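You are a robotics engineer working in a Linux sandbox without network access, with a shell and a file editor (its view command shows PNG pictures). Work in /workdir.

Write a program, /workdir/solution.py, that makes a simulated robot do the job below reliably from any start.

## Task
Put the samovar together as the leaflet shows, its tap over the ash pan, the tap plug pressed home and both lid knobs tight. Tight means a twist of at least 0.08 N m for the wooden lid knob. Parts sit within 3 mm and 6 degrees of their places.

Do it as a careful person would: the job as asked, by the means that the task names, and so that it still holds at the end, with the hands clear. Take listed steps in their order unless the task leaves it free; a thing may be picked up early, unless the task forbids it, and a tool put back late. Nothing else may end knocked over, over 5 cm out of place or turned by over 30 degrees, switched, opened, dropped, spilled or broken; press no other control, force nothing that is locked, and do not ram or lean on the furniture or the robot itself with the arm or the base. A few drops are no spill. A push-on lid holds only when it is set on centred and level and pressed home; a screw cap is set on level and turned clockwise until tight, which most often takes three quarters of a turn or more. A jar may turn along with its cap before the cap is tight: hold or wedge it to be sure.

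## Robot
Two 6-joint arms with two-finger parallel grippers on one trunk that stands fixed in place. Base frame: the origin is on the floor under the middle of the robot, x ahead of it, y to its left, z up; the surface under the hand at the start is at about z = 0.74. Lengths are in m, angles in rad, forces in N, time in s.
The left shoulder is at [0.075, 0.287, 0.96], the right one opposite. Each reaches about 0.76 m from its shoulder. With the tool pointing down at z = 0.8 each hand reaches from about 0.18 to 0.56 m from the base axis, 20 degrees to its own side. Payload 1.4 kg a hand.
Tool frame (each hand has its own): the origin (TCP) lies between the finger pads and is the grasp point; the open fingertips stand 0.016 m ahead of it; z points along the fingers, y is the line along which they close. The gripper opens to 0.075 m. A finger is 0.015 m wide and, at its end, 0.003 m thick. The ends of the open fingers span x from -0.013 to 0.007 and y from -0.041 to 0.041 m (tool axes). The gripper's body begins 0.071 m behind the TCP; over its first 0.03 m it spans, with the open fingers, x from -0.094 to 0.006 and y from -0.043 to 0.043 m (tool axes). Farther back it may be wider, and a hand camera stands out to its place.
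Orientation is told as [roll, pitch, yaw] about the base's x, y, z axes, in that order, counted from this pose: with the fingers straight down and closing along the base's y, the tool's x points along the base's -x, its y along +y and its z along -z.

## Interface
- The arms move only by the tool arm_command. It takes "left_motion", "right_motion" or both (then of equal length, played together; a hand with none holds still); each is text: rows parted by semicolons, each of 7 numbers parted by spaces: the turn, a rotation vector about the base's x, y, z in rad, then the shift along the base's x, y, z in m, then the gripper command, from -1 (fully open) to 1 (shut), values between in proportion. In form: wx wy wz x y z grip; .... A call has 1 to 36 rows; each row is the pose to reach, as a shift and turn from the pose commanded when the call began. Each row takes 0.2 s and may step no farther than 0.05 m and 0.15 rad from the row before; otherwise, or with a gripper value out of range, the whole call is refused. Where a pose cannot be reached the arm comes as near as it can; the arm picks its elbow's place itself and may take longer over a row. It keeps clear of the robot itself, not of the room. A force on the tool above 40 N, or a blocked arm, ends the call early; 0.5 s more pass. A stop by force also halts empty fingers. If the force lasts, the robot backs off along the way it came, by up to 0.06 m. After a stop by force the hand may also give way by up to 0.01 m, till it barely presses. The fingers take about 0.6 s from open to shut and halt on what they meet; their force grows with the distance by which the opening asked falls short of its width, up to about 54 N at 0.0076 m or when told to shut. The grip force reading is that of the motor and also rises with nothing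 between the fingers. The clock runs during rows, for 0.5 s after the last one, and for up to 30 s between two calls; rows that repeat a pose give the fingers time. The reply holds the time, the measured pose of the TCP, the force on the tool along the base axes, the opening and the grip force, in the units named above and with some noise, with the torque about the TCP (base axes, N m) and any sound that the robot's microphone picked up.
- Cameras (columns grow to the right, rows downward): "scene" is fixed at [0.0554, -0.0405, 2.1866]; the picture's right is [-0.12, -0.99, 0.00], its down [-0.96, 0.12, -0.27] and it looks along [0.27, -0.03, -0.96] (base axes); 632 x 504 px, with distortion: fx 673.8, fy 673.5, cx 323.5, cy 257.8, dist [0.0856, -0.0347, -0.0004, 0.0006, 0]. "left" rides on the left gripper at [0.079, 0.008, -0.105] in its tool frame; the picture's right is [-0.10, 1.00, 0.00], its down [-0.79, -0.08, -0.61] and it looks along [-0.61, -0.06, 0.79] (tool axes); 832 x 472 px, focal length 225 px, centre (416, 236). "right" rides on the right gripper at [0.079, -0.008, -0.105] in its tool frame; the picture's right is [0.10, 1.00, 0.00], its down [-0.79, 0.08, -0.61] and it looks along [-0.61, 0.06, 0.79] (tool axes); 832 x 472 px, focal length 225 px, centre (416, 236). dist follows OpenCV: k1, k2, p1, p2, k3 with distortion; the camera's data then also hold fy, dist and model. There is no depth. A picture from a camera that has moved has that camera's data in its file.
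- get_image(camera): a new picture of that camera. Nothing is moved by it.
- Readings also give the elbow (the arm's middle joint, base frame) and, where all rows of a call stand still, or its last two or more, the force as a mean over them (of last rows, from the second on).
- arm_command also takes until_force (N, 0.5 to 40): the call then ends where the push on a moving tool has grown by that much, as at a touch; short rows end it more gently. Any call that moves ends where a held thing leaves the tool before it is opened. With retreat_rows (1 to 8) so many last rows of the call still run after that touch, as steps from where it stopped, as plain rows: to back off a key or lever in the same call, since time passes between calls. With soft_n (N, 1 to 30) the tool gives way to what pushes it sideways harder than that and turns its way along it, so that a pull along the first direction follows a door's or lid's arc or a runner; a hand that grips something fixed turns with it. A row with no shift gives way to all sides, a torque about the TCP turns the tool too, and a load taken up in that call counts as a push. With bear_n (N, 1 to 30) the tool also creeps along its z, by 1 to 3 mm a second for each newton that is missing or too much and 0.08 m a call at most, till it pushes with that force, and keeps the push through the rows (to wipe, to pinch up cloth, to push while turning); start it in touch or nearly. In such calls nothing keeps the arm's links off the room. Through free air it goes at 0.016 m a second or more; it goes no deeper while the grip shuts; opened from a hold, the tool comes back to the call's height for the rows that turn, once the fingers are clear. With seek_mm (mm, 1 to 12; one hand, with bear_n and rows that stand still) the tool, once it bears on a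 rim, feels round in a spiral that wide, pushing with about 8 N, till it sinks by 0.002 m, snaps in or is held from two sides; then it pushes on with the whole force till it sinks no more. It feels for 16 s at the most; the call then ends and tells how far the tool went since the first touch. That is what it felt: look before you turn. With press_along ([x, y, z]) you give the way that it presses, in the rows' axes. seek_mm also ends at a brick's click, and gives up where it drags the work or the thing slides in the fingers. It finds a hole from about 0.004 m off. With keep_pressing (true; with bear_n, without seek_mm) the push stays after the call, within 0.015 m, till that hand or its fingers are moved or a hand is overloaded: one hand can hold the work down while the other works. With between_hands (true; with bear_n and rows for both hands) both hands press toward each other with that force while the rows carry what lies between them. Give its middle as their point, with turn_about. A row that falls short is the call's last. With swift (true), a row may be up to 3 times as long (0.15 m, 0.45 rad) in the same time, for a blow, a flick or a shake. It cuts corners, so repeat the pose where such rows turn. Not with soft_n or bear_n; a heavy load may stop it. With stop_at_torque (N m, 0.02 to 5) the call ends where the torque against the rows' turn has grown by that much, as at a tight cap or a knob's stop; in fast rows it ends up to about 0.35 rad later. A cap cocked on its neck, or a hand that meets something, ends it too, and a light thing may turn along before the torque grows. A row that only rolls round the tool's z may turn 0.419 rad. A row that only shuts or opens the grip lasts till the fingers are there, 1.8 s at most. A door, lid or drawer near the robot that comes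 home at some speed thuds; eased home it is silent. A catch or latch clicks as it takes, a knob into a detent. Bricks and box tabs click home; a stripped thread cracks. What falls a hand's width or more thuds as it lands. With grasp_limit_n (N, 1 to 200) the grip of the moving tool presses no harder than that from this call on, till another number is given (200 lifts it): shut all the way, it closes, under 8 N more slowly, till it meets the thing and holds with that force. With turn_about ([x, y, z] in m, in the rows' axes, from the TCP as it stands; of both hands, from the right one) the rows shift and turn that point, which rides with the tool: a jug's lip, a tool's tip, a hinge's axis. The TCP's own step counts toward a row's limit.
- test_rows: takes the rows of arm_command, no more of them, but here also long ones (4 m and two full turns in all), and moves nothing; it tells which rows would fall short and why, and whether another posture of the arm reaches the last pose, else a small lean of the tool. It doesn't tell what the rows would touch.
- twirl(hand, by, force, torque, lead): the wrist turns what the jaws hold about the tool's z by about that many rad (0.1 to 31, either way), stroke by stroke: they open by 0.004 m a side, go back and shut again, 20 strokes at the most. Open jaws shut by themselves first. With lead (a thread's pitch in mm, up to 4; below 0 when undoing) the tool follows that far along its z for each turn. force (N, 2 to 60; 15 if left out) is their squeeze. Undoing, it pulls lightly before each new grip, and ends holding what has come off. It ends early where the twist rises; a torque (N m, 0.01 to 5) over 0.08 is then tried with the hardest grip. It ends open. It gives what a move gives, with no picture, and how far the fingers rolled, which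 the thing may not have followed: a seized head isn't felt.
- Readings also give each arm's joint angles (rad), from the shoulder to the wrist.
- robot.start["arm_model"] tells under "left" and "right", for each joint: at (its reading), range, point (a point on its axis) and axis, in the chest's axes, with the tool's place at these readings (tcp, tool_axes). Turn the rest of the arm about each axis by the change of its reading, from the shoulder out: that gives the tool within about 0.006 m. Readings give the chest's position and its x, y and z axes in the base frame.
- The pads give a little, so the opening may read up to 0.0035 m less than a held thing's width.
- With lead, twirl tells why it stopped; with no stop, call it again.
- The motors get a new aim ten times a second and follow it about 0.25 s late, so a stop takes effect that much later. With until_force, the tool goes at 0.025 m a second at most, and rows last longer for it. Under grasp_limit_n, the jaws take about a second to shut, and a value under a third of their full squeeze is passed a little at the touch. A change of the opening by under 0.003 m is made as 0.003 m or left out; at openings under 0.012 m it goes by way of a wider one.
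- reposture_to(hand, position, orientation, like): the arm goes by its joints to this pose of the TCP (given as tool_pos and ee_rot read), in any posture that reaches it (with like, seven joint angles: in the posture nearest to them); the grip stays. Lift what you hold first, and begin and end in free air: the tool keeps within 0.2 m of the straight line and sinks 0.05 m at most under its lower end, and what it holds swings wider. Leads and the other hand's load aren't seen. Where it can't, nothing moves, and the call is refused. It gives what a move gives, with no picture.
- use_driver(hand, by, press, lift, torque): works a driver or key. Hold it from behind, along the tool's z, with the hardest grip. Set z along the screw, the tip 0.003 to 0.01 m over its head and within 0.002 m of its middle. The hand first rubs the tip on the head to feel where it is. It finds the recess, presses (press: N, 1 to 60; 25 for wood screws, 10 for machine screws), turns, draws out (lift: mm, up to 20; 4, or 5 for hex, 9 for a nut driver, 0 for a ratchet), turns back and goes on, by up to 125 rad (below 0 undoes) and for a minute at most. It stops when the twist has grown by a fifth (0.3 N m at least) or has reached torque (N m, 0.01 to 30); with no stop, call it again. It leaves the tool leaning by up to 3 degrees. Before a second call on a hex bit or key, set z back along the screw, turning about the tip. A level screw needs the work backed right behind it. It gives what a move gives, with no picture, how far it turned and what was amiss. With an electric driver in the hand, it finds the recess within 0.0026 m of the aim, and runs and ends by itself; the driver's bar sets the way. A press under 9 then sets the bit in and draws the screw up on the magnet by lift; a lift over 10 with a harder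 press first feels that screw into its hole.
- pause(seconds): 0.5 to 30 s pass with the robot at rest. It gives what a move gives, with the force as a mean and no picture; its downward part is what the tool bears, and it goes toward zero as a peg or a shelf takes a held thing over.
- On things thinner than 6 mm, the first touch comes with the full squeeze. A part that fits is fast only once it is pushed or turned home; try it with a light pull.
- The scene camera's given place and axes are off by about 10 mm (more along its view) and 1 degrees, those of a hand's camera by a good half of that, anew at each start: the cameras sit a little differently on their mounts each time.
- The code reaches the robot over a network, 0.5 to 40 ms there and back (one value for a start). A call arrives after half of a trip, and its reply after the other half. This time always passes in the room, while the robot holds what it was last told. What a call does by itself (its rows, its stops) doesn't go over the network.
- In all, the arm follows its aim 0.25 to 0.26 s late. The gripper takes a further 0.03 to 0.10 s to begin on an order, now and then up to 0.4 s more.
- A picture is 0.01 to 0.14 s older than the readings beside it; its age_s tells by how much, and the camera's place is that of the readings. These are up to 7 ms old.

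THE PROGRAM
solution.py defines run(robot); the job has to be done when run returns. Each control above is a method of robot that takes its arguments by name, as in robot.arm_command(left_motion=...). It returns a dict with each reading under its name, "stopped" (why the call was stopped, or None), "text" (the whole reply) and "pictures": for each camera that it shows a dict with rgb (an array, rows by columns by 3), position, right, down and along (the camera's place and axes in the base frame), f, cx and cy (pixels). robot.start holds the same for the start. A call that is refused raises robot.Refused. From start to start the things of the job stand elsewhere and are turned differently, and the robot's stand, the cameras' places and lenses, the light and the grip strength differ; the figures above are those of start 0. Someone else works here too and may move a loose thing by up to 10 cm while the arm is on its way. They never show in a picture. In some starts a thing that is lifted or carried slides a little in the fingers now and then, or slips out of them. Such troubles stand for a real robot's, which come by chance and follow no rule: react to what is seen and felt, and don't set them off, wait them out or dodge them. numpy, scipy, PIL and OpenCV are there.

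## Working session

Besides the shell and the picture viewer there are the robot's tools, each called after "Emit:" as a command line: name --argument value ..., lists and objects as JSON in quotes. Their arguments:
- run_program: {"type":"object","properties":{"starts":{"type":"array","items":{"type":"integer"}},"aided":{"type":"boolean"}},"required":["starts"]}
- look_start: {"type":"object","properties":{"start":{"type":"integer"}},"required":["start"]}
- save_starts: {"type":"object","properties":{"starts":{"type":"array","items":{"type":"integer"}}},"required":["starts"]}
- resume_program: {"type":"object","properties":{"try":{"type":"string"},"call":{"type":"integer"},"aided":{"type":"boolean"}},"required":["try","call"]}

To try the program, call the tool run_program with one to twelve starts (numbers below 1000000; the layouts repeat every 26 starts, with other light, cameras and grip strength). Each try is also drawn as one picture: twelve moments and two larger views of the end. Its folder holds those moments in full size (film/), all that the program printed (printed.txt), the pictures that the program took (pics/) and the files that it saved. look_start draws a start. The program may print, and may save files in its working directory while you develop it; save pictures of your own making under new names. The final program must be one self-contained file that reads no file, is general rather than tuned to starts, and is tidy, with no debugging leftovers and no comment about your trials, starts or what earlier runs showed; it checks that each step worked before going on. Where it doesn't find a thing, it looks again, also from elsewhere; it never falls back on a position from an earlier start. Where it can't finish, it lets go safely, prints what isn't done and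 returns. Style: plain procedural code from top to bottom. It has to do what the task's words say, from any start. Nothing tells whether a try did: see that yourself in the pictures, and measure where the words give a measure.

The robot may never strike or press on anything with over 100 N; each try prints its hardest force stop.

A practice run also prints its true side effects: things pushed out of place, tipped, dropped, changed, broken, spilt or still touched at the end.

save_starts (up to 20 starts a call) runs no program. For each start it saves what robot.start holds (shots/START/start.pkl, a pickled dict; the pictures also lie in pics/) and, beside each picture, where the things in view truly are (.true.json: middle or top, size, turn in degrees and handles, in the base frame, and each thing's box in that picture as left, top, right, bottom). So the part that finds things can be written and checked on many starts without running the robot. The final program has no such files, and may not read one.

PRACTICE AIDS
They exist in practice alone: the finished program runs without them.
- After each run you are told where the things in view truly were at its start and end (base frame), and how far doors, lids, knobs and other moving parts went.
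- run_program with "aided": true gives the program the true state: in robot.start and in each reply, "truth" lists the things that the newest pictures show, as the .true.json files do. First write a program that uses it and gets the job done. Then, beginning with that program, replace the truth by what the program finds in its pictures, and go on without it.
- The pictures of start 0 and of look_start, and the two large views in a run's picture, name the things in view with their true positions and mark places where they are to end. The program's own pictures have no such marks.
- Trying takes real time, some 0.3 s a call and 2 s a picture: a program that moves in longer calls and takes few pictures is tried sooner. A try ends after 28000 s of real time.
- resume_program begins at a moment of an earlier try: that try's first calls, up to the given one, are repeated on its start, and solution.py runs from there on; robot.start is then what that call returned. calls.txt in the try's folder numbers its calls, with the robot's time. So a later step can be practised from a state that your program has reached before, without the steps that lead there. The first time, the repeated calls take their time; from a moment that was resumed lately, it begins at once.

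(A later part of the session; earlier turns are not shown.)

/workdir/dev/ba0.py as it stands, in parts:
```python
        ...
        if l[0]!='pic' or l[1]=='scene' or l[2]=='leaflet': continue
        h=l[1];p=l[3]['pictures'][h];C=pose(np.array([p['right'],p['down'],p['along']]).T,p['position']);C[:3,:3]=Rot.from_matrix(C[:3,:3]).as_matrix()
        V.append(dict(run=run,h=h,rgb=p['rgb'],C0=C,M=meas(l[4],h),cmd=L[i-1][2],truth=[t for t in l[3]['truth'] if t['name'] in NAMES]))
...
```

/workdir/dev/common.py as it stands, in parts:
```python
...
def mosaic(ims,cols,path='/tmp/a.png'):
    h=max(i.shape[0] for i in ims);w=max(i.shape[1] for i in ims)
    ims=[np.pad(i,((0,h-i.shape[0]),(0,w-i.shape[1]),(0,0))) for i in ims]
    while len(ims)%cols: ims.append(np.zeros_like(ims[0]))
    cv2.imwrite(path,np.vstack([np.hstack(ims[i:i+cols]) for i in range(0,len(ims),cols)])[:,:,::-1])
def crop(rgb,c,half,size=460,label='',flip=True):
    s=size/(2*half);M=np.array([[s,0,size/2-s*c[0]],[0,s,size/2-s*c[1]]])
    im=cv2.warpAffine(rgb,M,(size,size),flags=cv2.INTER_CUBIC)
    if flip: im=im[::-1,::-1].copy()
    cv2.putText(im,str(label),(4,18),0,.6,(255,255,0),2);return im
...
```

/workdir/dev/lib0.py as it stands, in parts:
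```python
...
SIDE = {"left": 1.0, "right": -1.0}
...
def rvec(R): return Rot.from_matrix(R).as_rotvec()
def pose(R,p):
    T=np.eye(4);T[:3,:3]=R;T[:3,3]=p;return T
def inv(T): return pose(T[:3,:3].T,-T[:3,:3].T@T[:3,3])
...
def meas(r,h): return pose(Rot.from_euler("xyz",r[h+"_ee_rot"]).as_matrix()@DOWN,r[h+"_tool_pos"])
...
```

```bash
cd /workdir; for f in common exbase ex4 bal ba2 k2 v2; do echo "#### $f"; cat dev/$f.py; done; cat dev/env.sh; ls /tmp/*.pkl
```

```text
#### common
import json,pickle,glob,numpy as np,cv2
def truth(s):
    out={}
    for c in ['scene','left','right']:
        for t in json.load(open(f'/workdir/shots/{s}/pics/000_{c}.true.json'))['things']:
            out[(t['name'],tuple(t['centre']))]=t
    return list(out.values())
def start(s): return pickle.load(open(f'/workdir/shots/{s}/start.pkl','rb'))
def mosaic(ims,cols,path='/tmp/a.png'):
    h=max(i.shape[0] for i in ims);w=max(i.shape[1] for i in ims)
    ims=[np.pad(i,((0,h-i.shape[0]),(0,w-i.shape[1]),(0,0))) for i in ims]
    while len(ims)%cols: ims.append(np.zeros_like(ims[0]))
    cv2.imwrite(path,np.vstack([np.hstack(ims[i:i+cols]) for i in range(0,len(ims),cols)])[:,:,::-1])
def crop(rgb,c,half,size=460,label='',flip=True):
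    s=size/(2*half);M=np.array([[s,0,size/2-s*c[0]],[0,s,size/2-s*c[1]]])
    im=cv2.warpAffine(rgb,M,(size,size),flags=cv2.INTER_CUBIC)
    if flip: im=im[::-1,::-1].copy()
    cv2.putText(im,str(label),(4,18),0,.6,(255,255,0),2);return im
def plot(series,size=(520,380),title=''):
    im=np.full((size[1],size[0],3),255,'u1');X=np.concatenate([np.asarray(s[0],float) for s in series]);Y=np.concatenate([np.asarray(s[1],float) for s in series])
    x0,x1,y0,y1=X.min(),X.max()+1e-9,Y.min(),Y.max()+1e-9
    f=lambda x,y:(int(45+(x-x0)/(x1-x0)*(size[0]-60)),int(size[1]-25-(y-y0)/(y1-y0)*(size[1]-45)))
    def ticks(a,b):
        s=10**np.floor(np.log10((b-a)/3));s*=[k for k in (1,2,5,10) if (b-a)/(s*k)<=9][0];return np.arange(np.ceil(a/s),np.floor(b/s)+1)*s
    for t in ticks(x0,x1): cv2.line(im,f(t,y0),f(t,y1),(215,215,215));cv2.putText(im,'%g'%t,(f(t,y0)[0]-10,size[1]-8),0,.4,(0,0,0))
    for t in ticks(y0,y1): cv2.line(im,f(x0,t),f(x1,t),(215,215,215));cv2.putText(im,'%g'%t,(2,f(x0,t)[1]+4),0,.4,(0,0,0))
    for s,c in zip(series,[(220,0,0),(0,150,0),(0,0,220),(200,0,200),(0,170,170),(150,120,0),(0,0,0)]*9):
        P=[f(x,y) for x,y in zip(s[0],s[1])]
        for a,b in zip(P,P[1:]):
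            if len(s)<3: cv2.line(im,a,b,c,1,cv2.LINE_AA)
        for a in P: cv2.circle(im,a,2,c,-1)
    cv2.putText(im,title,(50,14),0,.5,(0,0,0));return im
#### exbase
def run(robot):
    S={"r":robot.start}; cmd={h:meas(robot.start,h) for h in SIDE}; grip={h:-1 for h in SIDE}; LOG=[]
    import os; print(os.getcwd(), os.cpu_count())
    def send(h,Ts,**kw):
        for i in range(0,len(Ts),36):
            part=Ts[i:i+36]
            rows=";".join(" ".join("%.5f"%v for v in [*rvec(T[:3,:3]@cmd[h][:3,:3].T),*(T[:3,3]-cmd[h][:3,3]),grip[h]]) for T in part)
            t=time.time();r=robot.arm_command(**{h+"_motion":rows},**kw);S["r"]=r;cmd[h]=part[-1]
            M=meas(r,h);0 and print(h,len(part),"t",r["time"],"err mm",(M[:3,3]-cmd[h][:3,3])*1000,"deg",np.degrees(rvec(M[:3,:3]@cmd[h][:3,:3].T)),r[h+"_force"],r["stopped"],list(r["pictures"]),"real %.2f"%(time.time()-t))
            LOG.append(("move",h,cmd[h],{k:v for k,v in r.items() if k!="pictures"}))
            if r["stopped"]: print(r["text"]);cmd[h]=M;return
    def gojoint(h,T):
        a,b=ik(h,cmd[h]),ik(h,T)
        n=1
        while True:
            Ts=[fk(h,a+(b-a)*k/n) for k in range(n+1)]
            if all(np.linalg.norm(A[:3,3]-B[:3,3])<.045 and np.linalg.norm(rvec(A[:3,:3].T@B[:3,:3]))<.14 for A,B in zip(Ts,Ts[1:])): break
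            n+=1
        send(h,Ts[1:]+[T])
    def pic(c,tag):
        t=time.time();r=robot.get_image(camera=c);0 and print("pic",len([l for l in LOG if l[0]=="pic"]),c,tag,r.get("time"),"real %.2f"%(time.time()-t))
        LOG.append(("pic",c,tag,r,{k:v for k,v in S["r"].items() if k!="pictures"}));return r
    th=robot.start["truth"]
    def up(h,z):
        T=cmd[h].copy();T[2,3]=max(z,T[2,3])
        if margin(ik(h,T))>0: gojoint(h,T)
    def view(h,p,dyaw,tilt,dz,ahead,tag):
        az=np.arctan2(p[1]-.3*SIDE[h],p[0]-.06)
        for t in np.arange(tilt,1.,.1):
            R=rot([0,0,az])@rot([0,-t,0])@rot([0,0,dyaw])@DOWN
            T=pose(R,np.array(p)+[ahead*np.cos(az+dyaw),ahead*np.sin(az+dyaw),dz])
            if margin(ik(h,T))>.05:
                gojoint(h,T);return pic(h,tag)
        print("no view",tag)
    def park(h):
        up(h,.98);gojoint(h,pose(tool_R(SIDE[h]*.9,.1),[.2,SIDE[h]*.5,.98]))

#### ex4
def run(robot):
    S={"r":robot.start}; cmd={h:meas(robot.start,h) for h in SIDE}; grip={h:-1 for h in SIDE}; LOG=[]
    import os; print(os.getcwd(), os.cpu_count())
    def send(h,Ts,**kw):
        for i in range(0,len(Ts),36):
            part=Ts[i:i+36]
            rows=";".join(" ".join("%.5f"%v for v in [*rvec(T[:3,:3]@cmd[h][:3,:3].T),*(T[:3,3]-cmd[h][:3,3]),grip[h]]) for T in part)
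            t=time.time();r=robot.arm_command(**{h+"_motion":rows},**kw);S["r"]=r;cmd[h]=part[-1]
            M=meas(r,h);0 and print(h,len(part),"t",r["time"],"err mm",(M[:3,3]-cmd[h][:3,3])*1000,"deg",np.degrees(rvec(M[:3,:3]@cmd[h][:3,:3].T)),r[h+"_force"],r["stopped"],list(r["pictures"]),"real %.2f"%(time.time()-t))
            LOG.append(("move",h,cmd[h],{k:v for k,v in r.items() if k!="pictures"}))
            if r["stopped"]: print(r["text"]);cmd[h]=M;return
    def gojoint(h,T):
        a,b=ik(h,cmd[h]),ik(h,T)
        n=1
        while True:
            Ts=[fk(h,a+(b-a)*k/n) for k in range(n+1)]
            if all(np.linalg.norm(A[:3,3]-B[:3,3])<.045 and np.linalg.norm(rvec(A[:3,:3].T@B[:3,:3]))<.14 for A,B in zip(Ts,Ts[1:])): break
            n+=1
        send(h,Ts[1:]+[T])
    def pic(c,tag):
        t=time.time();r=robot.get_image(camera=c);0 and print("pic",len([l for l in LOG if l[0]=="pic"]),c,tag,r.get("time"),"real %.2f"%(time.time()-t))
        LOG.append(("pic",c,tag,r,{k:v for k,v in S["r"].items() if k!="pictures"}));return r
    th=robot.start["truth"]
    def up(h,z):
        T=cmd[h].copy();T[2,3]=max(z,T[2,3])
        if margin(ik(h,T))>0: gojoint(h,T)
    def view(h,p,dyaw,tilt,dz,ahead,tag):
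        az=np.arctan2(p[1]-.3*SIDE[h],p[0]-.06)
        for t in np.arange(tilt,1.,.1):
            R=rot([0,0,az])@rot([0,-t,0])@rot([0,0,dyaw])@DOWN
            T=pose(R,np.array(p)+[ahead*np.cos(az+dyaw),ahead*np.sin(az+dyaw),dz])
            if margin(ik(h,T))>.05:
                gojoint(h,T);return pic(h,tag)
        print("no view",tag)
    def park(h):
        up(h,.98);gojoint(h,pose(tool_R(SIDE[h]*.9,.1),[.2,SIDE[h]*.5,.98]))

    n=int(os.getcwd().split("start")[-1])
    def polar(h,az,d,z,yaw,tilt):
        s=SIDE[h];return pose(tool_R(s*(az+yaw),tilt),[.06+d*np.cos(az),s*(.3+d*np.sin(az)),z])
    SURVEY=[(-.7,.27,1.0,.7,0),(-.55,.42,1.0,.55,.3),(-.2,.5,.99,-.3,.55),(.2,.48,.99,-.1,.5),(.3,.33,1.0,-1.5,.2),(.2,.25,1.05,-.2,.3),(-.2,.3,1.0,1.4,.3),(.5,.24,.99,-.5,0)]
    park("right")
    for h in SIDE:
        for a in SURVEY:
            T=polar(h,*a);gojoint(h,T);pic(h,"survey")
        gojoint(h,polar(h,.2,.48,1.05,0,.9))
        for g in (-1,-.4,.2,.7,1,-1):
            grip[h]=g;send(h,[cmd[h]]*2);pic(h,"grip")
        park(h)
    pic("scene","s")
    if n==2:
        gojoint("left",pose(tool_R(0,.2),[.33,.13,1.0]))
        for y,z,x,yaw in ((-.08,1.1,.33,1.57),(-.08,1.13,.42,1.8),(-.08,1.1,.25,1.3)):
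            T=pose(tool_R(yaw,1.1),[x,y,z])
            if margin(ik("right",T))>0: gojoint("right",T);pic("right","hand")
        park("right")
    if n==10:
        c=[t for t in th if t["name"]=="samovar firebox"][0]["centre"];h="left";grip[h]=.9
        R=tool_R(-.5,.35);gojoint(h,pose(R,[c[0]-.1,c[1]+.05,.98]));gojoint(h,pose(R,[c[0],c[1],.85]));gojoint(h,pose(R,[c[0],c[1],.787]));pic(h,"push")
        for k in range(8):
            gojoint(h,pose(R,[c[0]-.015*(k+1),c[1],.795]));print(S["r"]["left_force"],S["r"]["left_tool_pos"])
        pic(h,"push");park(h);pic("scene","s")
    pickle.dump(LOG,open("log.pkl","wb"))
#### bal
from shapes import *
from common import *
def overlay(rgb,items,mask=None,s=1,gamma=.75):
    im=cv2.resize((255*(rgb/255)**gamma).astype('u1'),None,fx=s,fy=s,interpolation=cv2.INTER_CUBIC)
    for sh,T in items:
        i=visible_edges(sh,T,(),mask)
        for u in (project(apply(T,sh['edges'][i,:3]))+.5)*s-.5: cv2.circle(im,tuple(np.round(u).astype(int).tolist()),0 if s<2 else 1,(255,0,0),-1)
    return im
def near(items,k):
    T=items[k][1];c=T[:3,3]
    return [(s,S) for j,(s,S) in enumerate(items) if j!=k and np.linalg.norm(np.cross(unit(c),S[:3,3]))<.05+1.3*np.abs(s['edges'][:,:3]).max()]
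def world_edges(v,C):
    items=[(SHAPES[NAMES[t['name']]],inv(C)@true_pose(t)) for t in v['truth']];E=[]
    for k,(sh,T) in enumerate(items):
        e=sh['edges'][visible_edges(sh,T,near(items,k),v['mask'])];W=C@T
        E.append(np.c_[apply(W,e[:,:3]),e[:,3:6]@W[:3,:3].T])
    return np.vstack(E)
def match(grad,uv,n,m,sig):
    where,st=edge_peaks(grad,uv,n,m,int(np.ceil(2.5*sig+.5)));w=st**2*np.exp(-.5*(where/sig)**2);tot=w.sum(1)
    return (w*where).sum(1)/(tot+1e-12),tot/(tot+.15)
#### ba2
from bal import *
import shapes,geo,sys
V=pickle.load(open('/tmp/V.pkl','rb'))
orig=geo.stations
def build_d(n):
    rec=[]
    def r(l): rec.append(orig(l));return rec[-1]
    geo.stations=r;s=build(n);D={}
    for k in USED[n]:
        it=iter(rec);geo.stations=lambda l:next(it);PAR[k]+=.001
        try:
            d=(build(n)['edges'][:,:3]-s['edges'][:,:3])/1e-6
            d[np.abs(d).max(1)>5]=0
        except Exception as ex: d=np.zeros((len(s['edges']),3));print('x',k)
        D[k]=d;PAR[k]-=.001
    geo.stations=orig;SHAPES[n]=s;return D
keys=[k for n in SHAPES for k in USED[n]];ki={k:i for i,k in enumerate(keys)}
okey=lambda v,t:(v['run'],t['name'],tuple(t['centre']))
OB={okey(v,t):true_pose(t) for v in V for t in v['truth']};OB0=dict(OB)
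if os.path.exists('/tmp/OB.pkl'): OB.update({k:T for k,T in pickle.load(open('/tmp/OB.pkl','rb')).items() if k in OB})
oi={k:len(keys)+3+3*i for i,k in enumerate(OB)};N=len(keys)+3+3*len(OB)
FIX='firebox.h pan.ph grate.h boiler.top lid.h crown.h teapot.h strainer.h cap.h plug.h knob.h block.h'.split()
for sig in map(float,sys.argv[1:]):
    DD={n:build_d(n) for n in SHAPES};H=np.zeros((N,N));b=np.zeros(N);back=[]
    for v in V:
        grad=gradients(v['rgb']);C=v['C'];items=[(SHAPES[NAMES[t['name']]],inv(C)@OB[okey(v,t)]) for t in v['truth']]
        A=np.zeros((N+6,N+6));a=np.zeros(N+6);sw=sl=0
        for k,((sh,T),t) in enumerate(zip(items,v['truth'])):
            i,m=visible_edges(sh,T,near(items,k),v['mask'],True)
            if len(i)<5: continue
            n_=NAMES[t['name']];e=sh['edges'][i];p,uv,n,L=edge_pixels(e,T);d,w=match(grad,uv,n,m,sig);w=w*np.minimum(L,2);J=pixel_jacobian(p,n);sw+=w.sum();sl+=np.minimum(L,2).sum()
            w=w*np.clip(.15/np.linalg.norm(p,axis=1),0,1)**2
            go=J[:,:3]@T[:3,:3];gw=J[:,:3]@C[:3,:3].T
            F=np.c_[np.array([(go*DD[n_][k][i]).sum(1) for k in USED[n_]]).T,n,(n*(uv-CENTRE)).sum(1)/FOCAL,gw[:,:2],np.cross(e[:,:3],go)[:,2],J]
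            idx=[ki[k] for k in USED[n_]]+[len(keys)+j for j in range(3)]+[oi[okey(v,t)]+j for j in range(3)]+list(range(N,N+6))
            A[np.ix_(idx,idx)]+=F.T@(F*w[:,None]);a[idx]+=F.T@(w*d)
        v['score']=sw/sl;v['info']=A[N:,N:].copy();G=np.linalg.inv(A[N:,N:]+np.diag([1e5]*3+[1e3]*3));back.append((G@a[N:],G@A[N:,:N]))
        if v['score']>.3: H+=A[:N,:N]-A[:N,N:]@back[-1][1];b+=a[:N]-A[:N,N:]@back[-1][0]
    K=len(keys);H[range(K),range(K)]+=np.array([1e16 if k in FIX else 1e7 for k in keys])
    for k,i in oi.items():
        w=np.array([1e9,1e9,3e6]) if NAMES[k[1]] not in OFFS else np.array([1e6,1e6,3e6]);r=np.r_[(OB0[k]-OB[k])[:2,3],rvec(OB0[k][:3,:3]@OB[k][:3,:3].T)[2]]
        H[range(i,i+3),range(i,i+3)]+=w;b[i:i+3]+=w*r
    print(sig,'intr',np.linalg.solve(H,b)[K:K+3],np.mean([v['score'] for v in V]))
    H[range(K,K+3),range(K,K+3)]+=1e12;x=np.linalg.solve(H,b);g=1.6
    for k in keys: PAR[k]+=1000*g*x[ki[k]]
    for k,i in oi.items(): OB[k]=pose(rot([0,0,x[i+2]*g])@OB[k][:3,:3],OB[k][:3,3]+[g*x[i],g*x[i+1],0])
    for v,(u,B) in zip(V,back): v['C']=v['C']@inv(twist(g*(u-B@x)))
for n in SHAPES: print(n,' '.join('%s=%.1f'%(k.split('.')[1],PAR[k]) for k in USED[n]))
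for k in OB:
    if NAMES[k[1]] in OFFS: print(k,(inv(OB0[k])@OB[k])[:3,3]*1e3)
json.dump(PAR,open('par.json','w'));pickle.dump(V,open('/tmp/V.pkl','wb'));pickle.dump(OB,open('/tmp/OB.pkl','wb'))
#### k2
from geo import *
import sys
np.set_printoptions(precision=1,formatter={'float':lambda x:'%5.1f'%x},linewidth=250)
V=pickle.load(open('/tmp/V.pkl','rb'))
for v in V: v.pop('rgb')
def grav(h,q):
    J=jac(h,q);T=fk(h,q);w=-.12*T[:3,2]-.04*T[:3,0];return -(J[:3].T+np.cross(J[3:].T,w))[:,2]
SIG=dict(j=[.03]*6,m=[.005]*3+[.006]*3,t=[.0001]*3+[.05]*3,l=[.005]*6,g=[.05]*6,s=[.01]*6,b=[.01]*3+[.02]*3,w=[.0001]*3+[.04]*3,c=[.02]*6,d=[.02]*6,e=[.02]*6,f=[.02]*6,p=[.03]*6)
def fit(G,name,show):
    h=G[0]['h']
    for v in G: v['q']=ik(h,v['M']);v['g']=grav(h,v['q']);v['s']=np.clip((ik(h,v['cmd'])-v['q'])/[.005,.02,.012,.015,.015,.015],-1,1);v['W']=np.linalg.cholesky(np.linalg.inv(np.linalg.inv(v['info']+np.eye(6))*4+np.diag([.0005]*3+[.002]*3)**2)).T
    K=inv(G[0]['M'])@G[0]['C0'];K[:3,3]=np.mean([(inv(v['M'])@v['C0'])[:3,3] for v in G],0)
    sig=np.array([SIG[c] for c in name])
    def errs(z):
        x={c:np.zeros(6) for c in SIG};x.update(zip(name,z.reshape(-1,6)*sig));o=[]
        for v in G:
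            q=v['q'];T=twist(x['b'])@fk(h,q+x['j']+x['l']*v['s']+x['g']*v['g']+x['s']*q+x['c']*np.cos(q)+x['d']*np.sin(q)+x['e']*np.cos(2*q)+x['f']*np.sin(2*q));T[:3,:3]=rot(x['w'][3:])@T[:3,:3]
            if 'p' in name: T[:3,3]+=jac(h,q)[:3]@x['p']
            D=inv(v['C'])@T@twist(x['t'])@K@twist(x['m']);o.append(np.r_[D[:3,3],rvec(D[:3,:3])])
        return np.array(o)
    f=lambda z:np.concatenate([v['W']@e for v,e in zip(G,errs(z))]);z=np.zeros(sig.size)
    for it in range(2):
        r=f(z);J=np.array([(f(z+1e-3*e)-r)/1e-3 for e in np.eye(len(z))]).T;w=np.ones(len(r))
        for k in range(10):
            d=-np.linalg.solve(J.T@(J*w[:,None])+np.eye(len(z)),J.T@(w*r)+z);w=1/np.sqrt(1+(r+J@d)**2/4)
        z=z+d
    c=(4*(np.sqrt(1+f(z)**2/4)-1)).sum()+z@z/2
    if show: print('\n ',G[0]['run'][4:],h[0],np.median(np.abs(errs(z)),0)*1480,*(z.reshape(-1,6)*sig*1e3),end='')
    print(' %4.0f'%c,end='');return errs(z)
if __name__=='__main__':
 for name in sys.argv[1:]:
  print('%10s'%name,end='')
  for key in sorted({(v['run'],v['h']) for v in V}): fit([v for v in V if (v['run'],v['h'])==key and v['score']>.45],name.rstrip('!'),'!' in name)
  print()
#### v2
from bal import *
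import sys
V=pickle.load(open('/tmp/V.pkl','rb'));OB=pickle.load(open('/tmp/OB.pkl','rb'));ims=[]
for arg in sys.argv[1:]:
    name,cnt=arg.split(':');c=[]
    for j,v in enumerate(V):
        for t in v['truth']:
            if NAMES[t['name']]!=name or v['score']<.3: continue
            p=apply(inv(v['C']),np.array(t['centre']));uv=project(p);r=FOCAL*max(t['size'])*.5/p[2]
            if not inside(uv,r*.7) or cv2.blur(v['mask']*1.,(int(r*1.5)+1,)*2)[int(uv[1]),int(uv[0])]>.1: continue
            el=(v['C'][2,3]-t['centre'][2])/np.linalg.norm(p);c.append((p[2]*(.5+el),j,uv,r,inv(v['C'])@OB[v['run'],t['name'],tuple(t['centre'])]))
    for _,j,uv,r,T in sorted(c,key=lambda x:x[0])[:int(cnt)]:
        half=r*1.35+4;S=460;im=crop((255*(V[j]['rgb']/255)**.7).astype('u1'),uv,half,S,flip=False);sh=SHAPES[name]
        for u in (project(apply(T,sh['edges'][visible_edges(sh,T),:3]))-uv)*S/2/half+S/2: cv2.circle(im,tuple(np.round(u).astype(int).tolist()),1,(255,0,0),-1)
        im=im[::-1,::-1].copy();cv2.putText(im,str(j),(4,18),0,.6,(255,255,0),2);ims.append(im)
mosaic(ims,4)
export OMP_NUM_THREADS=1 OPENBLAS_NUM_THREADS=1
/tmp/OB.pkl
/tmp/V.pkl
```

View /workdir/start0/pics/000_scene.png

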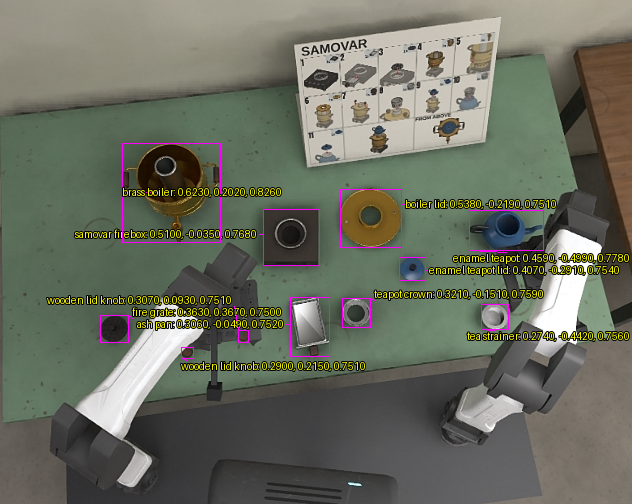

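View /workdir/start0/pics/000_left.png

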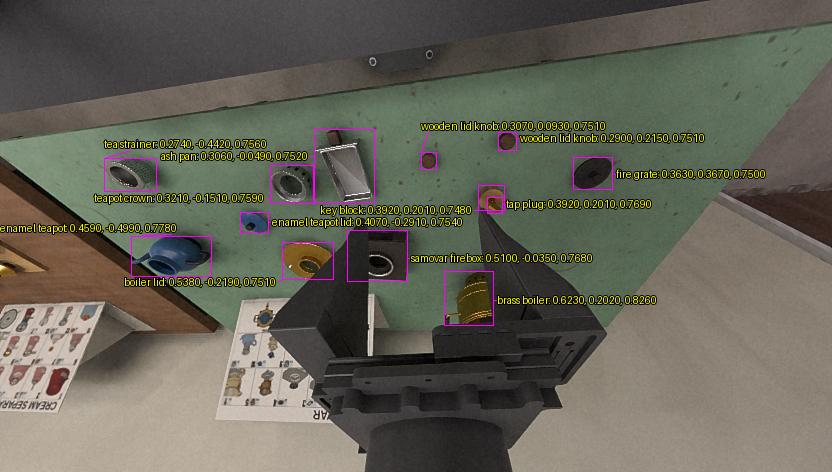

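```bash
cd /workdir/dev; . env.sh; cat > t1.py <<'E'
from bal import *
L=pickle.load(open('../runs/008_start2/log.pkl','rb'))
P=[l for l in L if l[0]=='pic']
print([(p[1],p[2]) for p in P])
mosaic([p[3]['pictures'][p[1]]['rgb'] for p in P if p[2]=='survey' and p[1]=='left'],2,'/tmp/a.png')
mosaic([p[3]['pictures'][p[1]]['rgb'] for p in P if p[2]=='grip' and p[1]=='left'][:5]+[p[3]['pictures'][p[1]]['rgb'] for p in P if p[2]=='hand'],2,'/tmp/b.png')
E
python t1.py; cp /tmp/V.pkl /tmp/OB.pkl /workdir/dev/ 
```

```text
[('left', 'survey'), ('left', 'survey'), ('left', 'survey'), ('left', 'survey'), ('left', 'survey'), ('left', 'survey'), ('left', 'survey'), ('left', 'survey'), ('left', 'grip'), ('left', 'grip'), ('left', 'grip'), ('left', 'grip'), ('left', 'grip'), ('left', 'grip'), ('right', 'survey'), ('right', 'survey'), ('right', 'survey'), ('right', 'survey'), ('right', 'survey'), ('right', 'survey'), ('right', 'survey'), ('right', 'survey'), ('right', 'grip'), ('right', 'grip'), ('right', 'grip'), ('right', 'grip'), ('right', 'grip'), ('right', 'grip'), ('scene', 's'), ('right', 'hand'), ('right', 'hand')]
```

View /tmp/a.png

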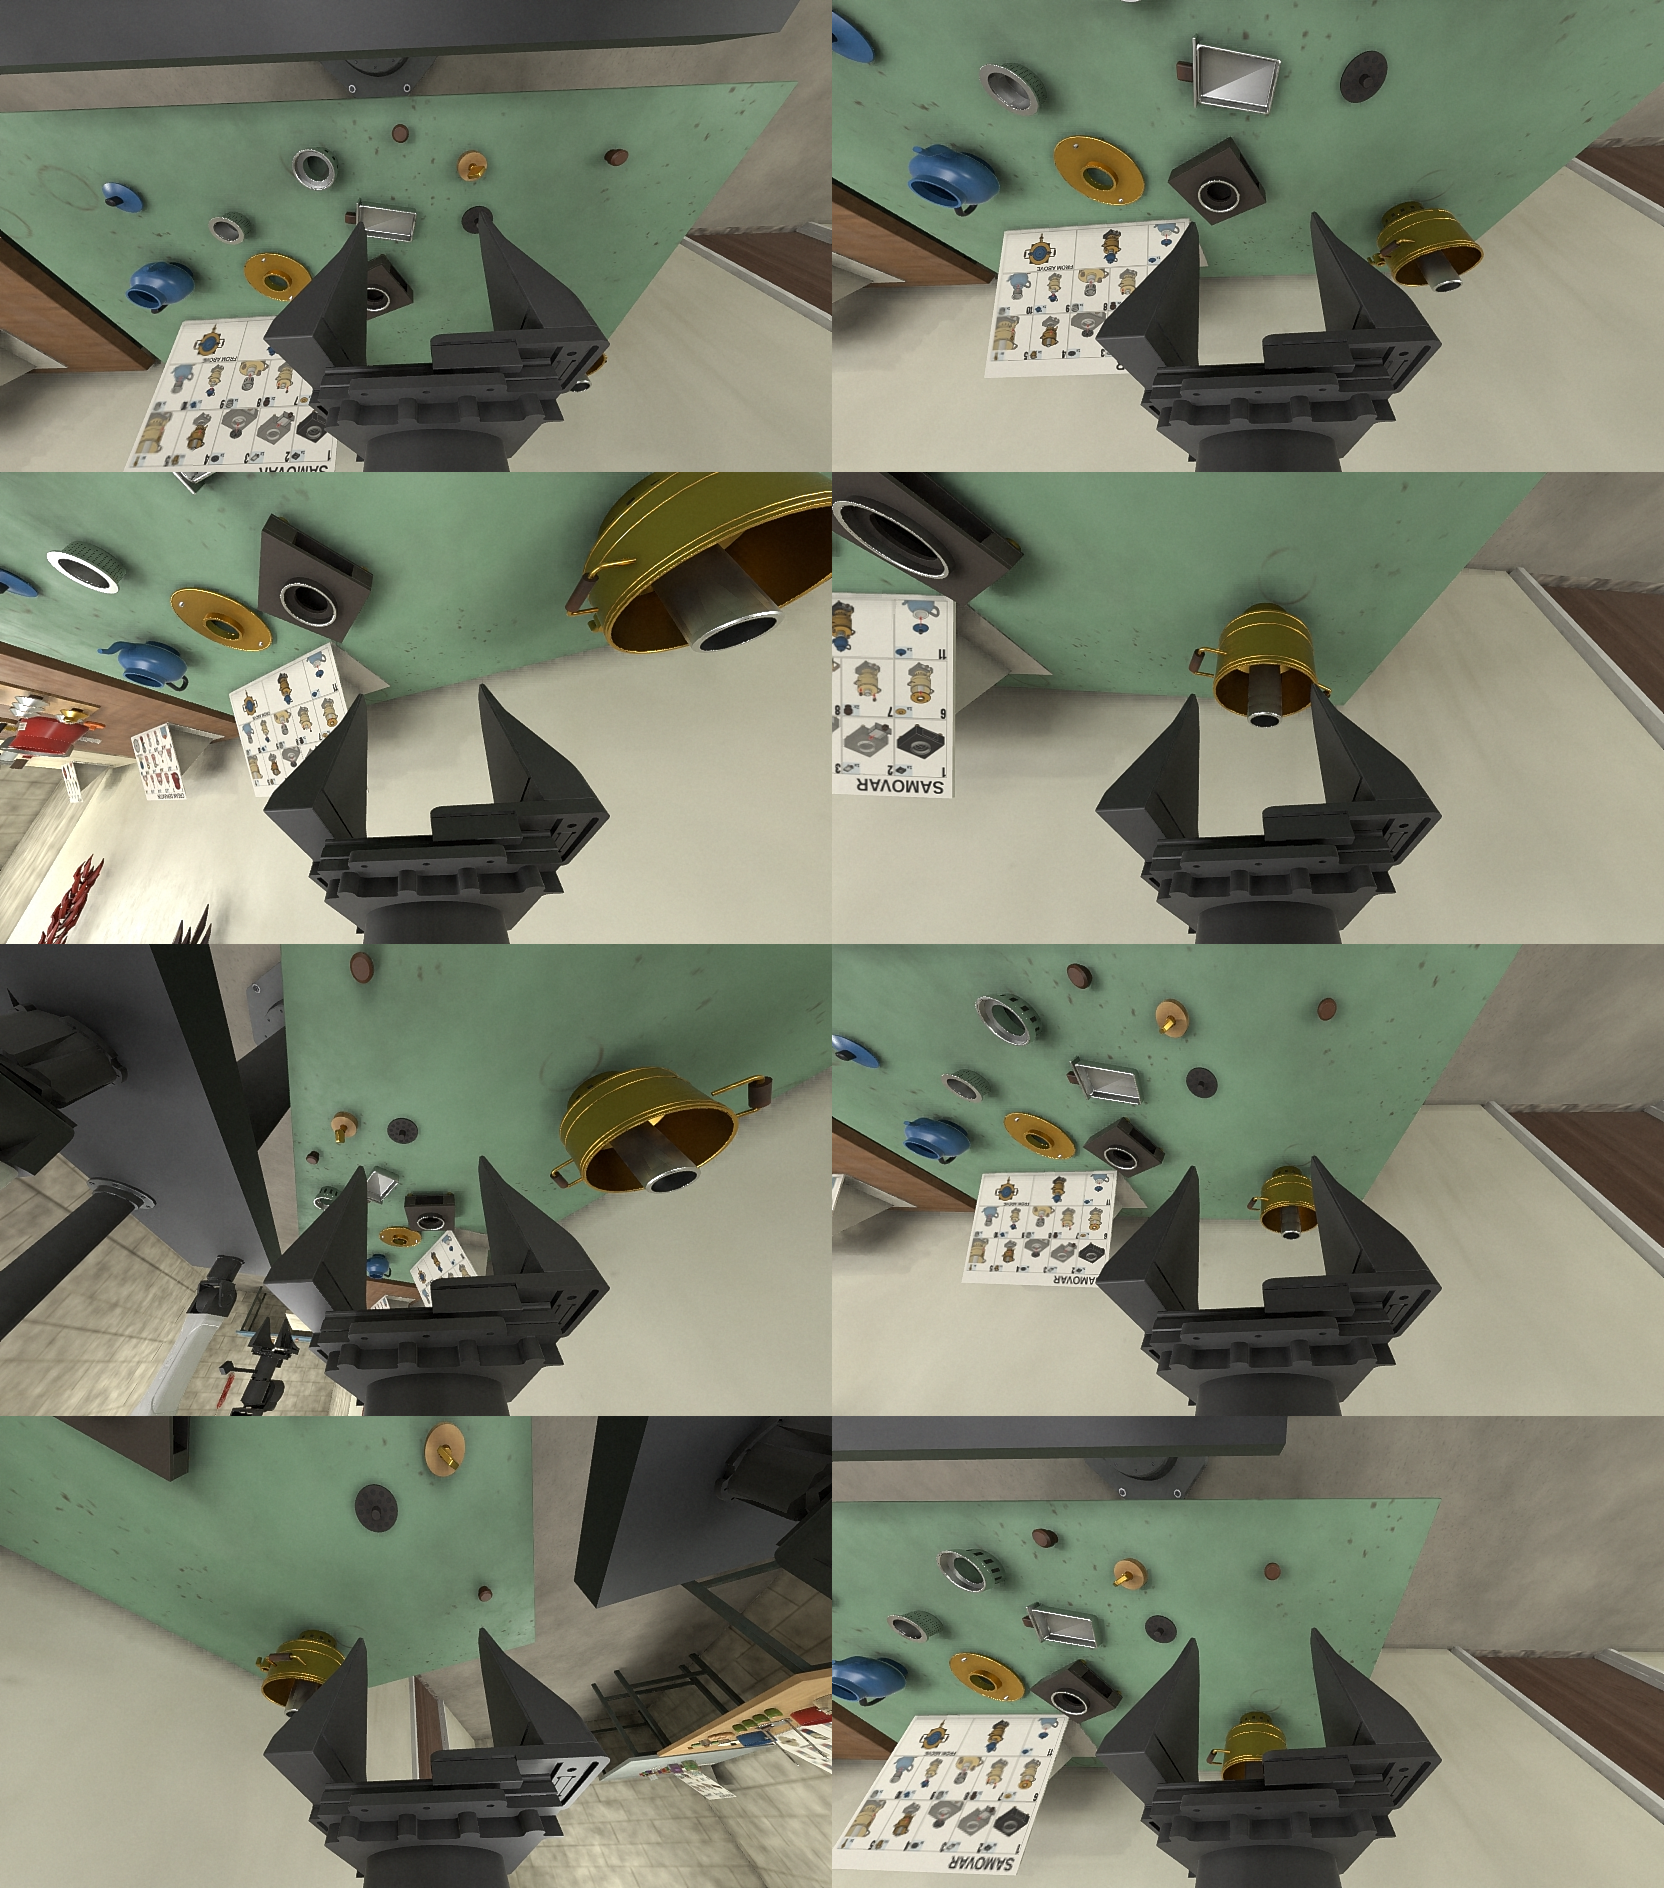

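View /tmp/b.png

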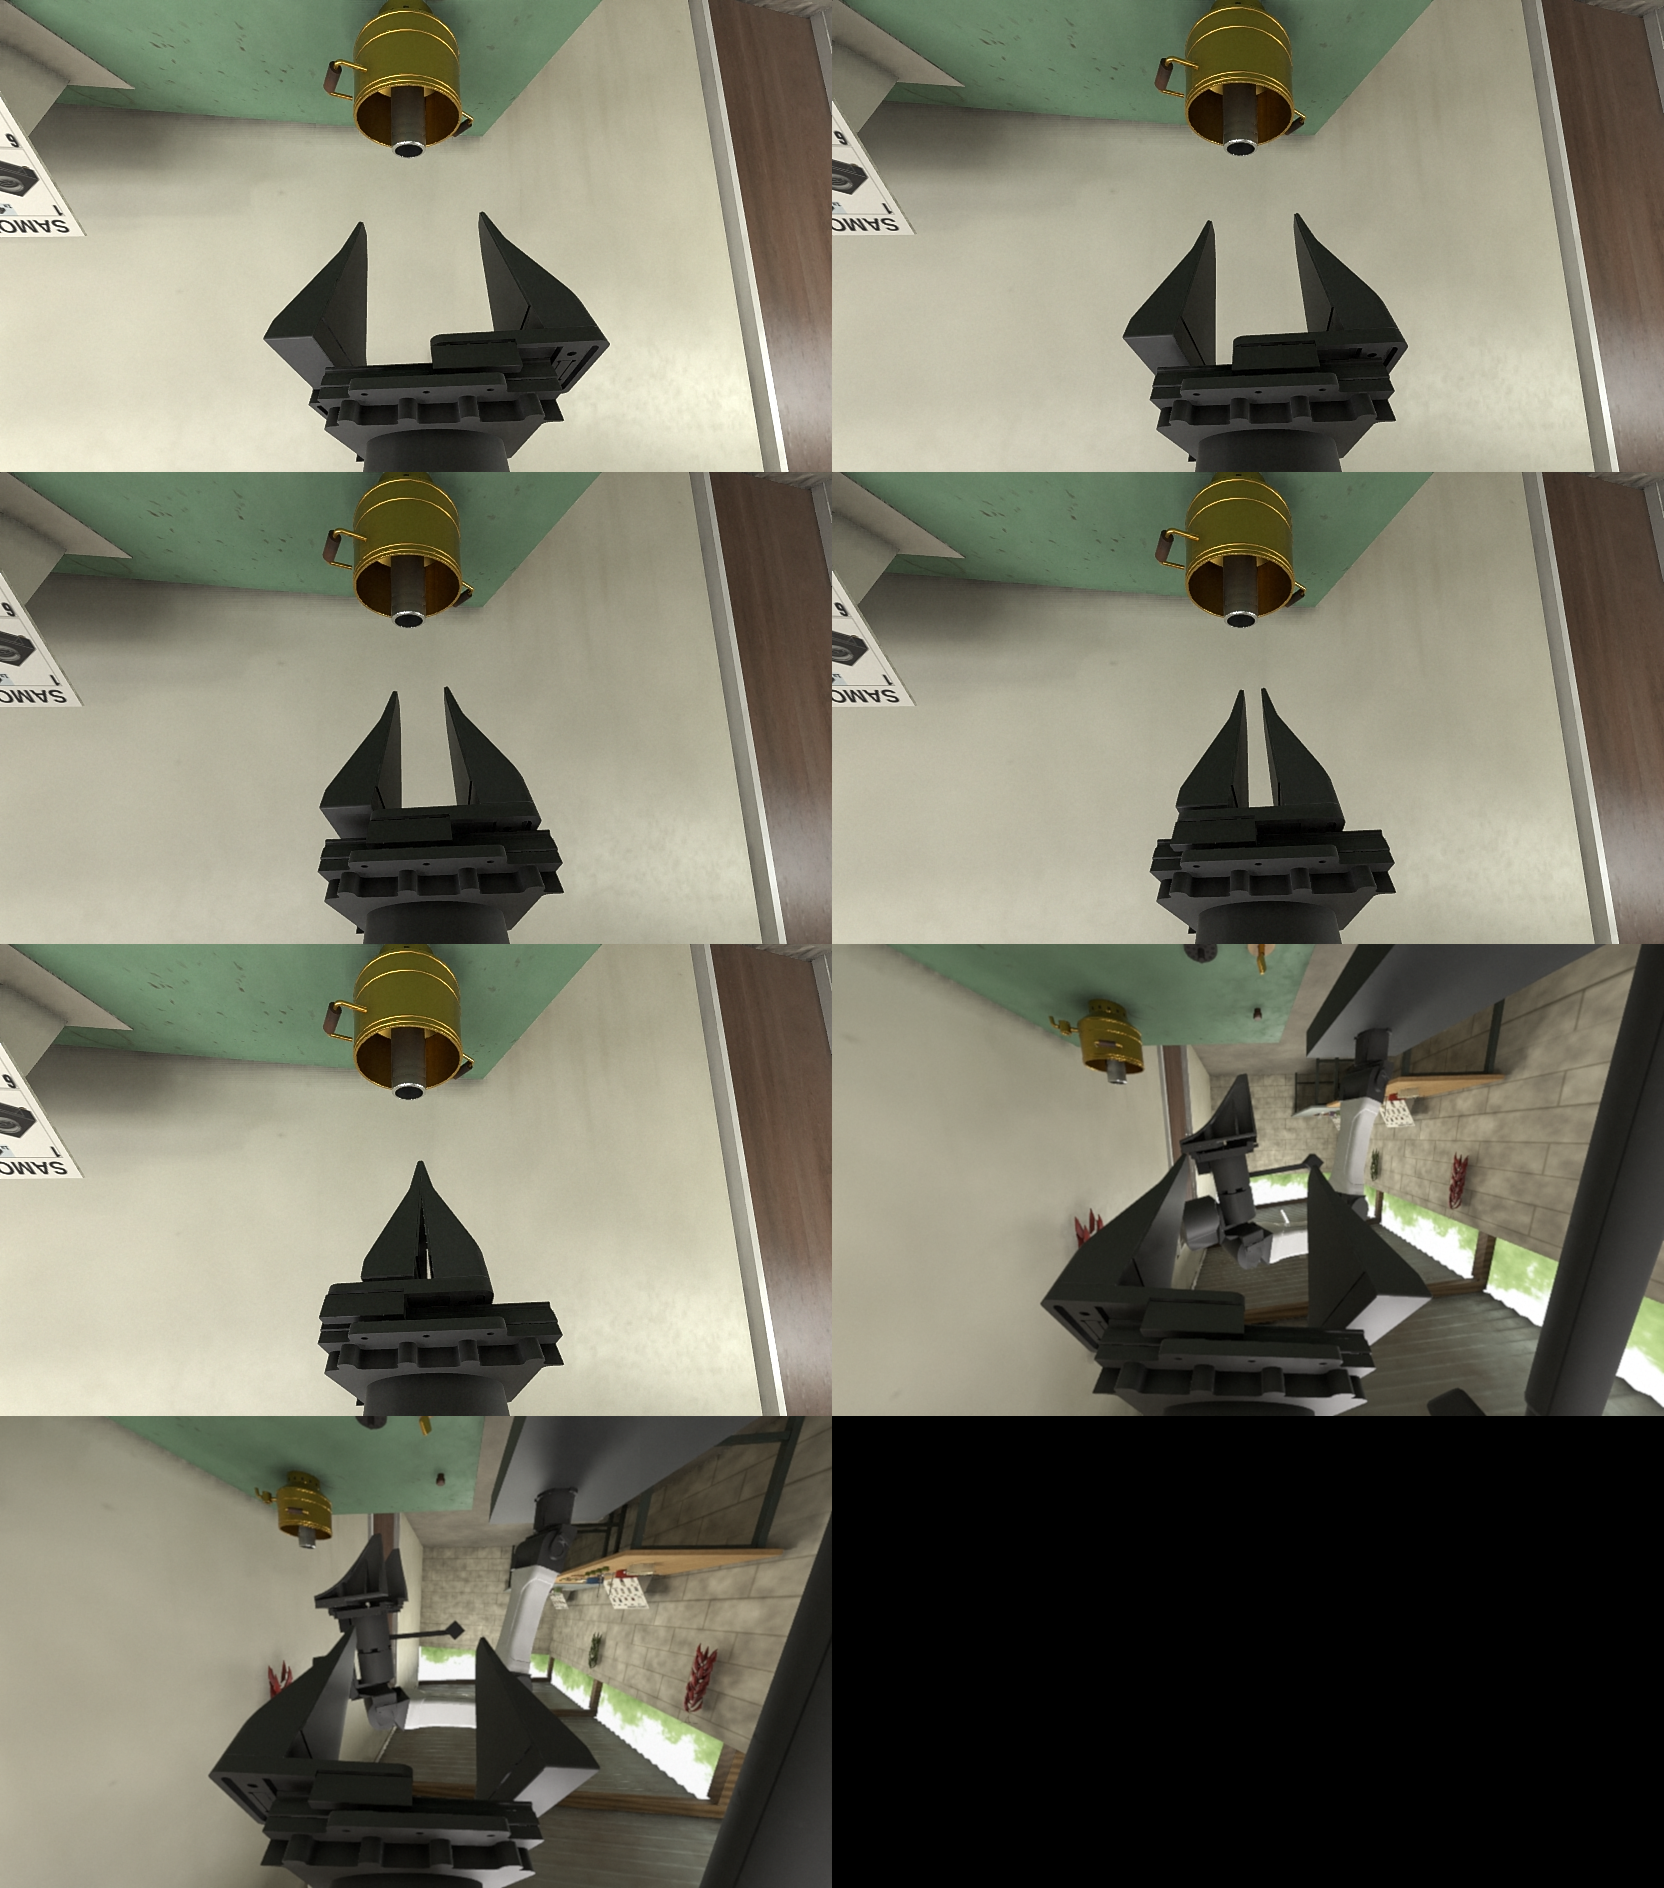

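```bash
cd /workdir/dev; . env.sh; cat > t1.py <<'E'
from bal import *
G=[]
for s in (2,10,17,21):
    L=pickle.load(open(f'../runs/008_start{s}/log.pkl','rb'))
    for p in L:
        if p[0]=='pic' and p[2]=='grip':
            h=p[1];c=p[3]['pictures'][h];C=pose(np.array([c['right'],c['down'],c['along']]).T,c['position'])
            G.append(dict(s=s,h=h,rgb=c['rgb'],w=p[4][h+'_gripper_width'],K=inv(meas(p[4],h))@C))
            if s==2: print(h,G[-1]['w'],G[-1]['K'][:3,3],rvec(G[-1]['K'][:3,:3]))
pickle.dump(G,open('G.pkl','wb'))
for h in SIDE:
    K=np.mean([g['K'] for g in G if g['h']==h],0);print(K)
im=(255*(G[0]['rgb']/255)**.55).astype('u1')[200:472,250:620];s=4
im=cv2.resize(im,None,fx=s,fy=s,interpolation=cv2.INTER_CUBIC)
for x in range(260,620,20):
    for y in range(200,472,20): cv2.circle(im,(int((x-250+.5)*s),int((y-200+.5)*s)),1,(255,0,0),-1)
    cv2.putText(im,str(x),(int((x-250)*s)-12,14),0,.45,(0,0,255))
for y in range(220,472,20): cv2.putText(im,str(y),(0,int((y-200)*s)+6),0,.45,(0,0,255))
mosaic([im],1)
L=pickle.load(open('../runs/008_start2/log.pkl','rb'))
H=[(255*(p[3]['pictures'][p[1]]['rgb']/255)**.55).astype('u1') for p in L if p[0]=='pic' and p[2]=='hand']
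mosaic([crop(H[0],(400,230),110,700),crop(H[1],(380,220),110,700)],2,'/tmp/b.png')
E
python t1.py
```

```text
left 0.075 [ 0.079   0.0074 -0.1054] [-0.4965 -0.5476  1.6017]
left 0.053 [ 0.0796  0.0074 -0.1054] [-0.4975 -0.548   1.6021]
left 0.03 [ 0.0796  0.0074 -0.1054] [-0.4979 -0.548   1.6012]
left 0.011 [ 0.0795  0.0075 -0.1054] [-0.4974 -0.5486  1.6021]
left 0.0 [ 0.0796  0.0076 -0.1054] [-0.4965 -0.5497  1.6024]
left 0.075 [ 0.0795  0.0076 -0.1054] [-0.4969 -0.5493  1.6023]
right 0.075 [ 0.0785 -0.0073 -0.1043] [-0.5357 -0.4834  1.4157]
right 0.053 [ 0.0786 -0.007  -0.1045] [-0.5335 -0.4838  1.416 ]
right 0.03 [ 0.0784 -0.007  -0.1046] [-0.5341 -0.4833  1.4165]
right 0.011 [ 0.0782 -0.0072 -0.1046] [-0.5337 -0.4838  1.4163]
right 0.0 [ 0.0786 -0.0071 -0.1045] [-0.5333 -0.4834  1.4164]
right 0.075 [ 0.0787 -0.0072 -0.1044] [-0.5333 -0.4835  1.4163]
[[-0.0973 -0.7868 -0.6095  0.0795]
 [ 0.9953 -0.0766 -0.06    0.0076]
 [ 0.0004 -0.6125  0.7905 -0.1053]
 [ 0.      0.      0.      1.    ]]
[[ 0.0975 -0.7871 -0.6091  0.0784]
 [ 0.9952  0.0774  0.0593 -0.0071]
 [ 0.0004 -0.612   0.7909 -0.1045]
 [ 0.      0.      0.      1.    ]]
```

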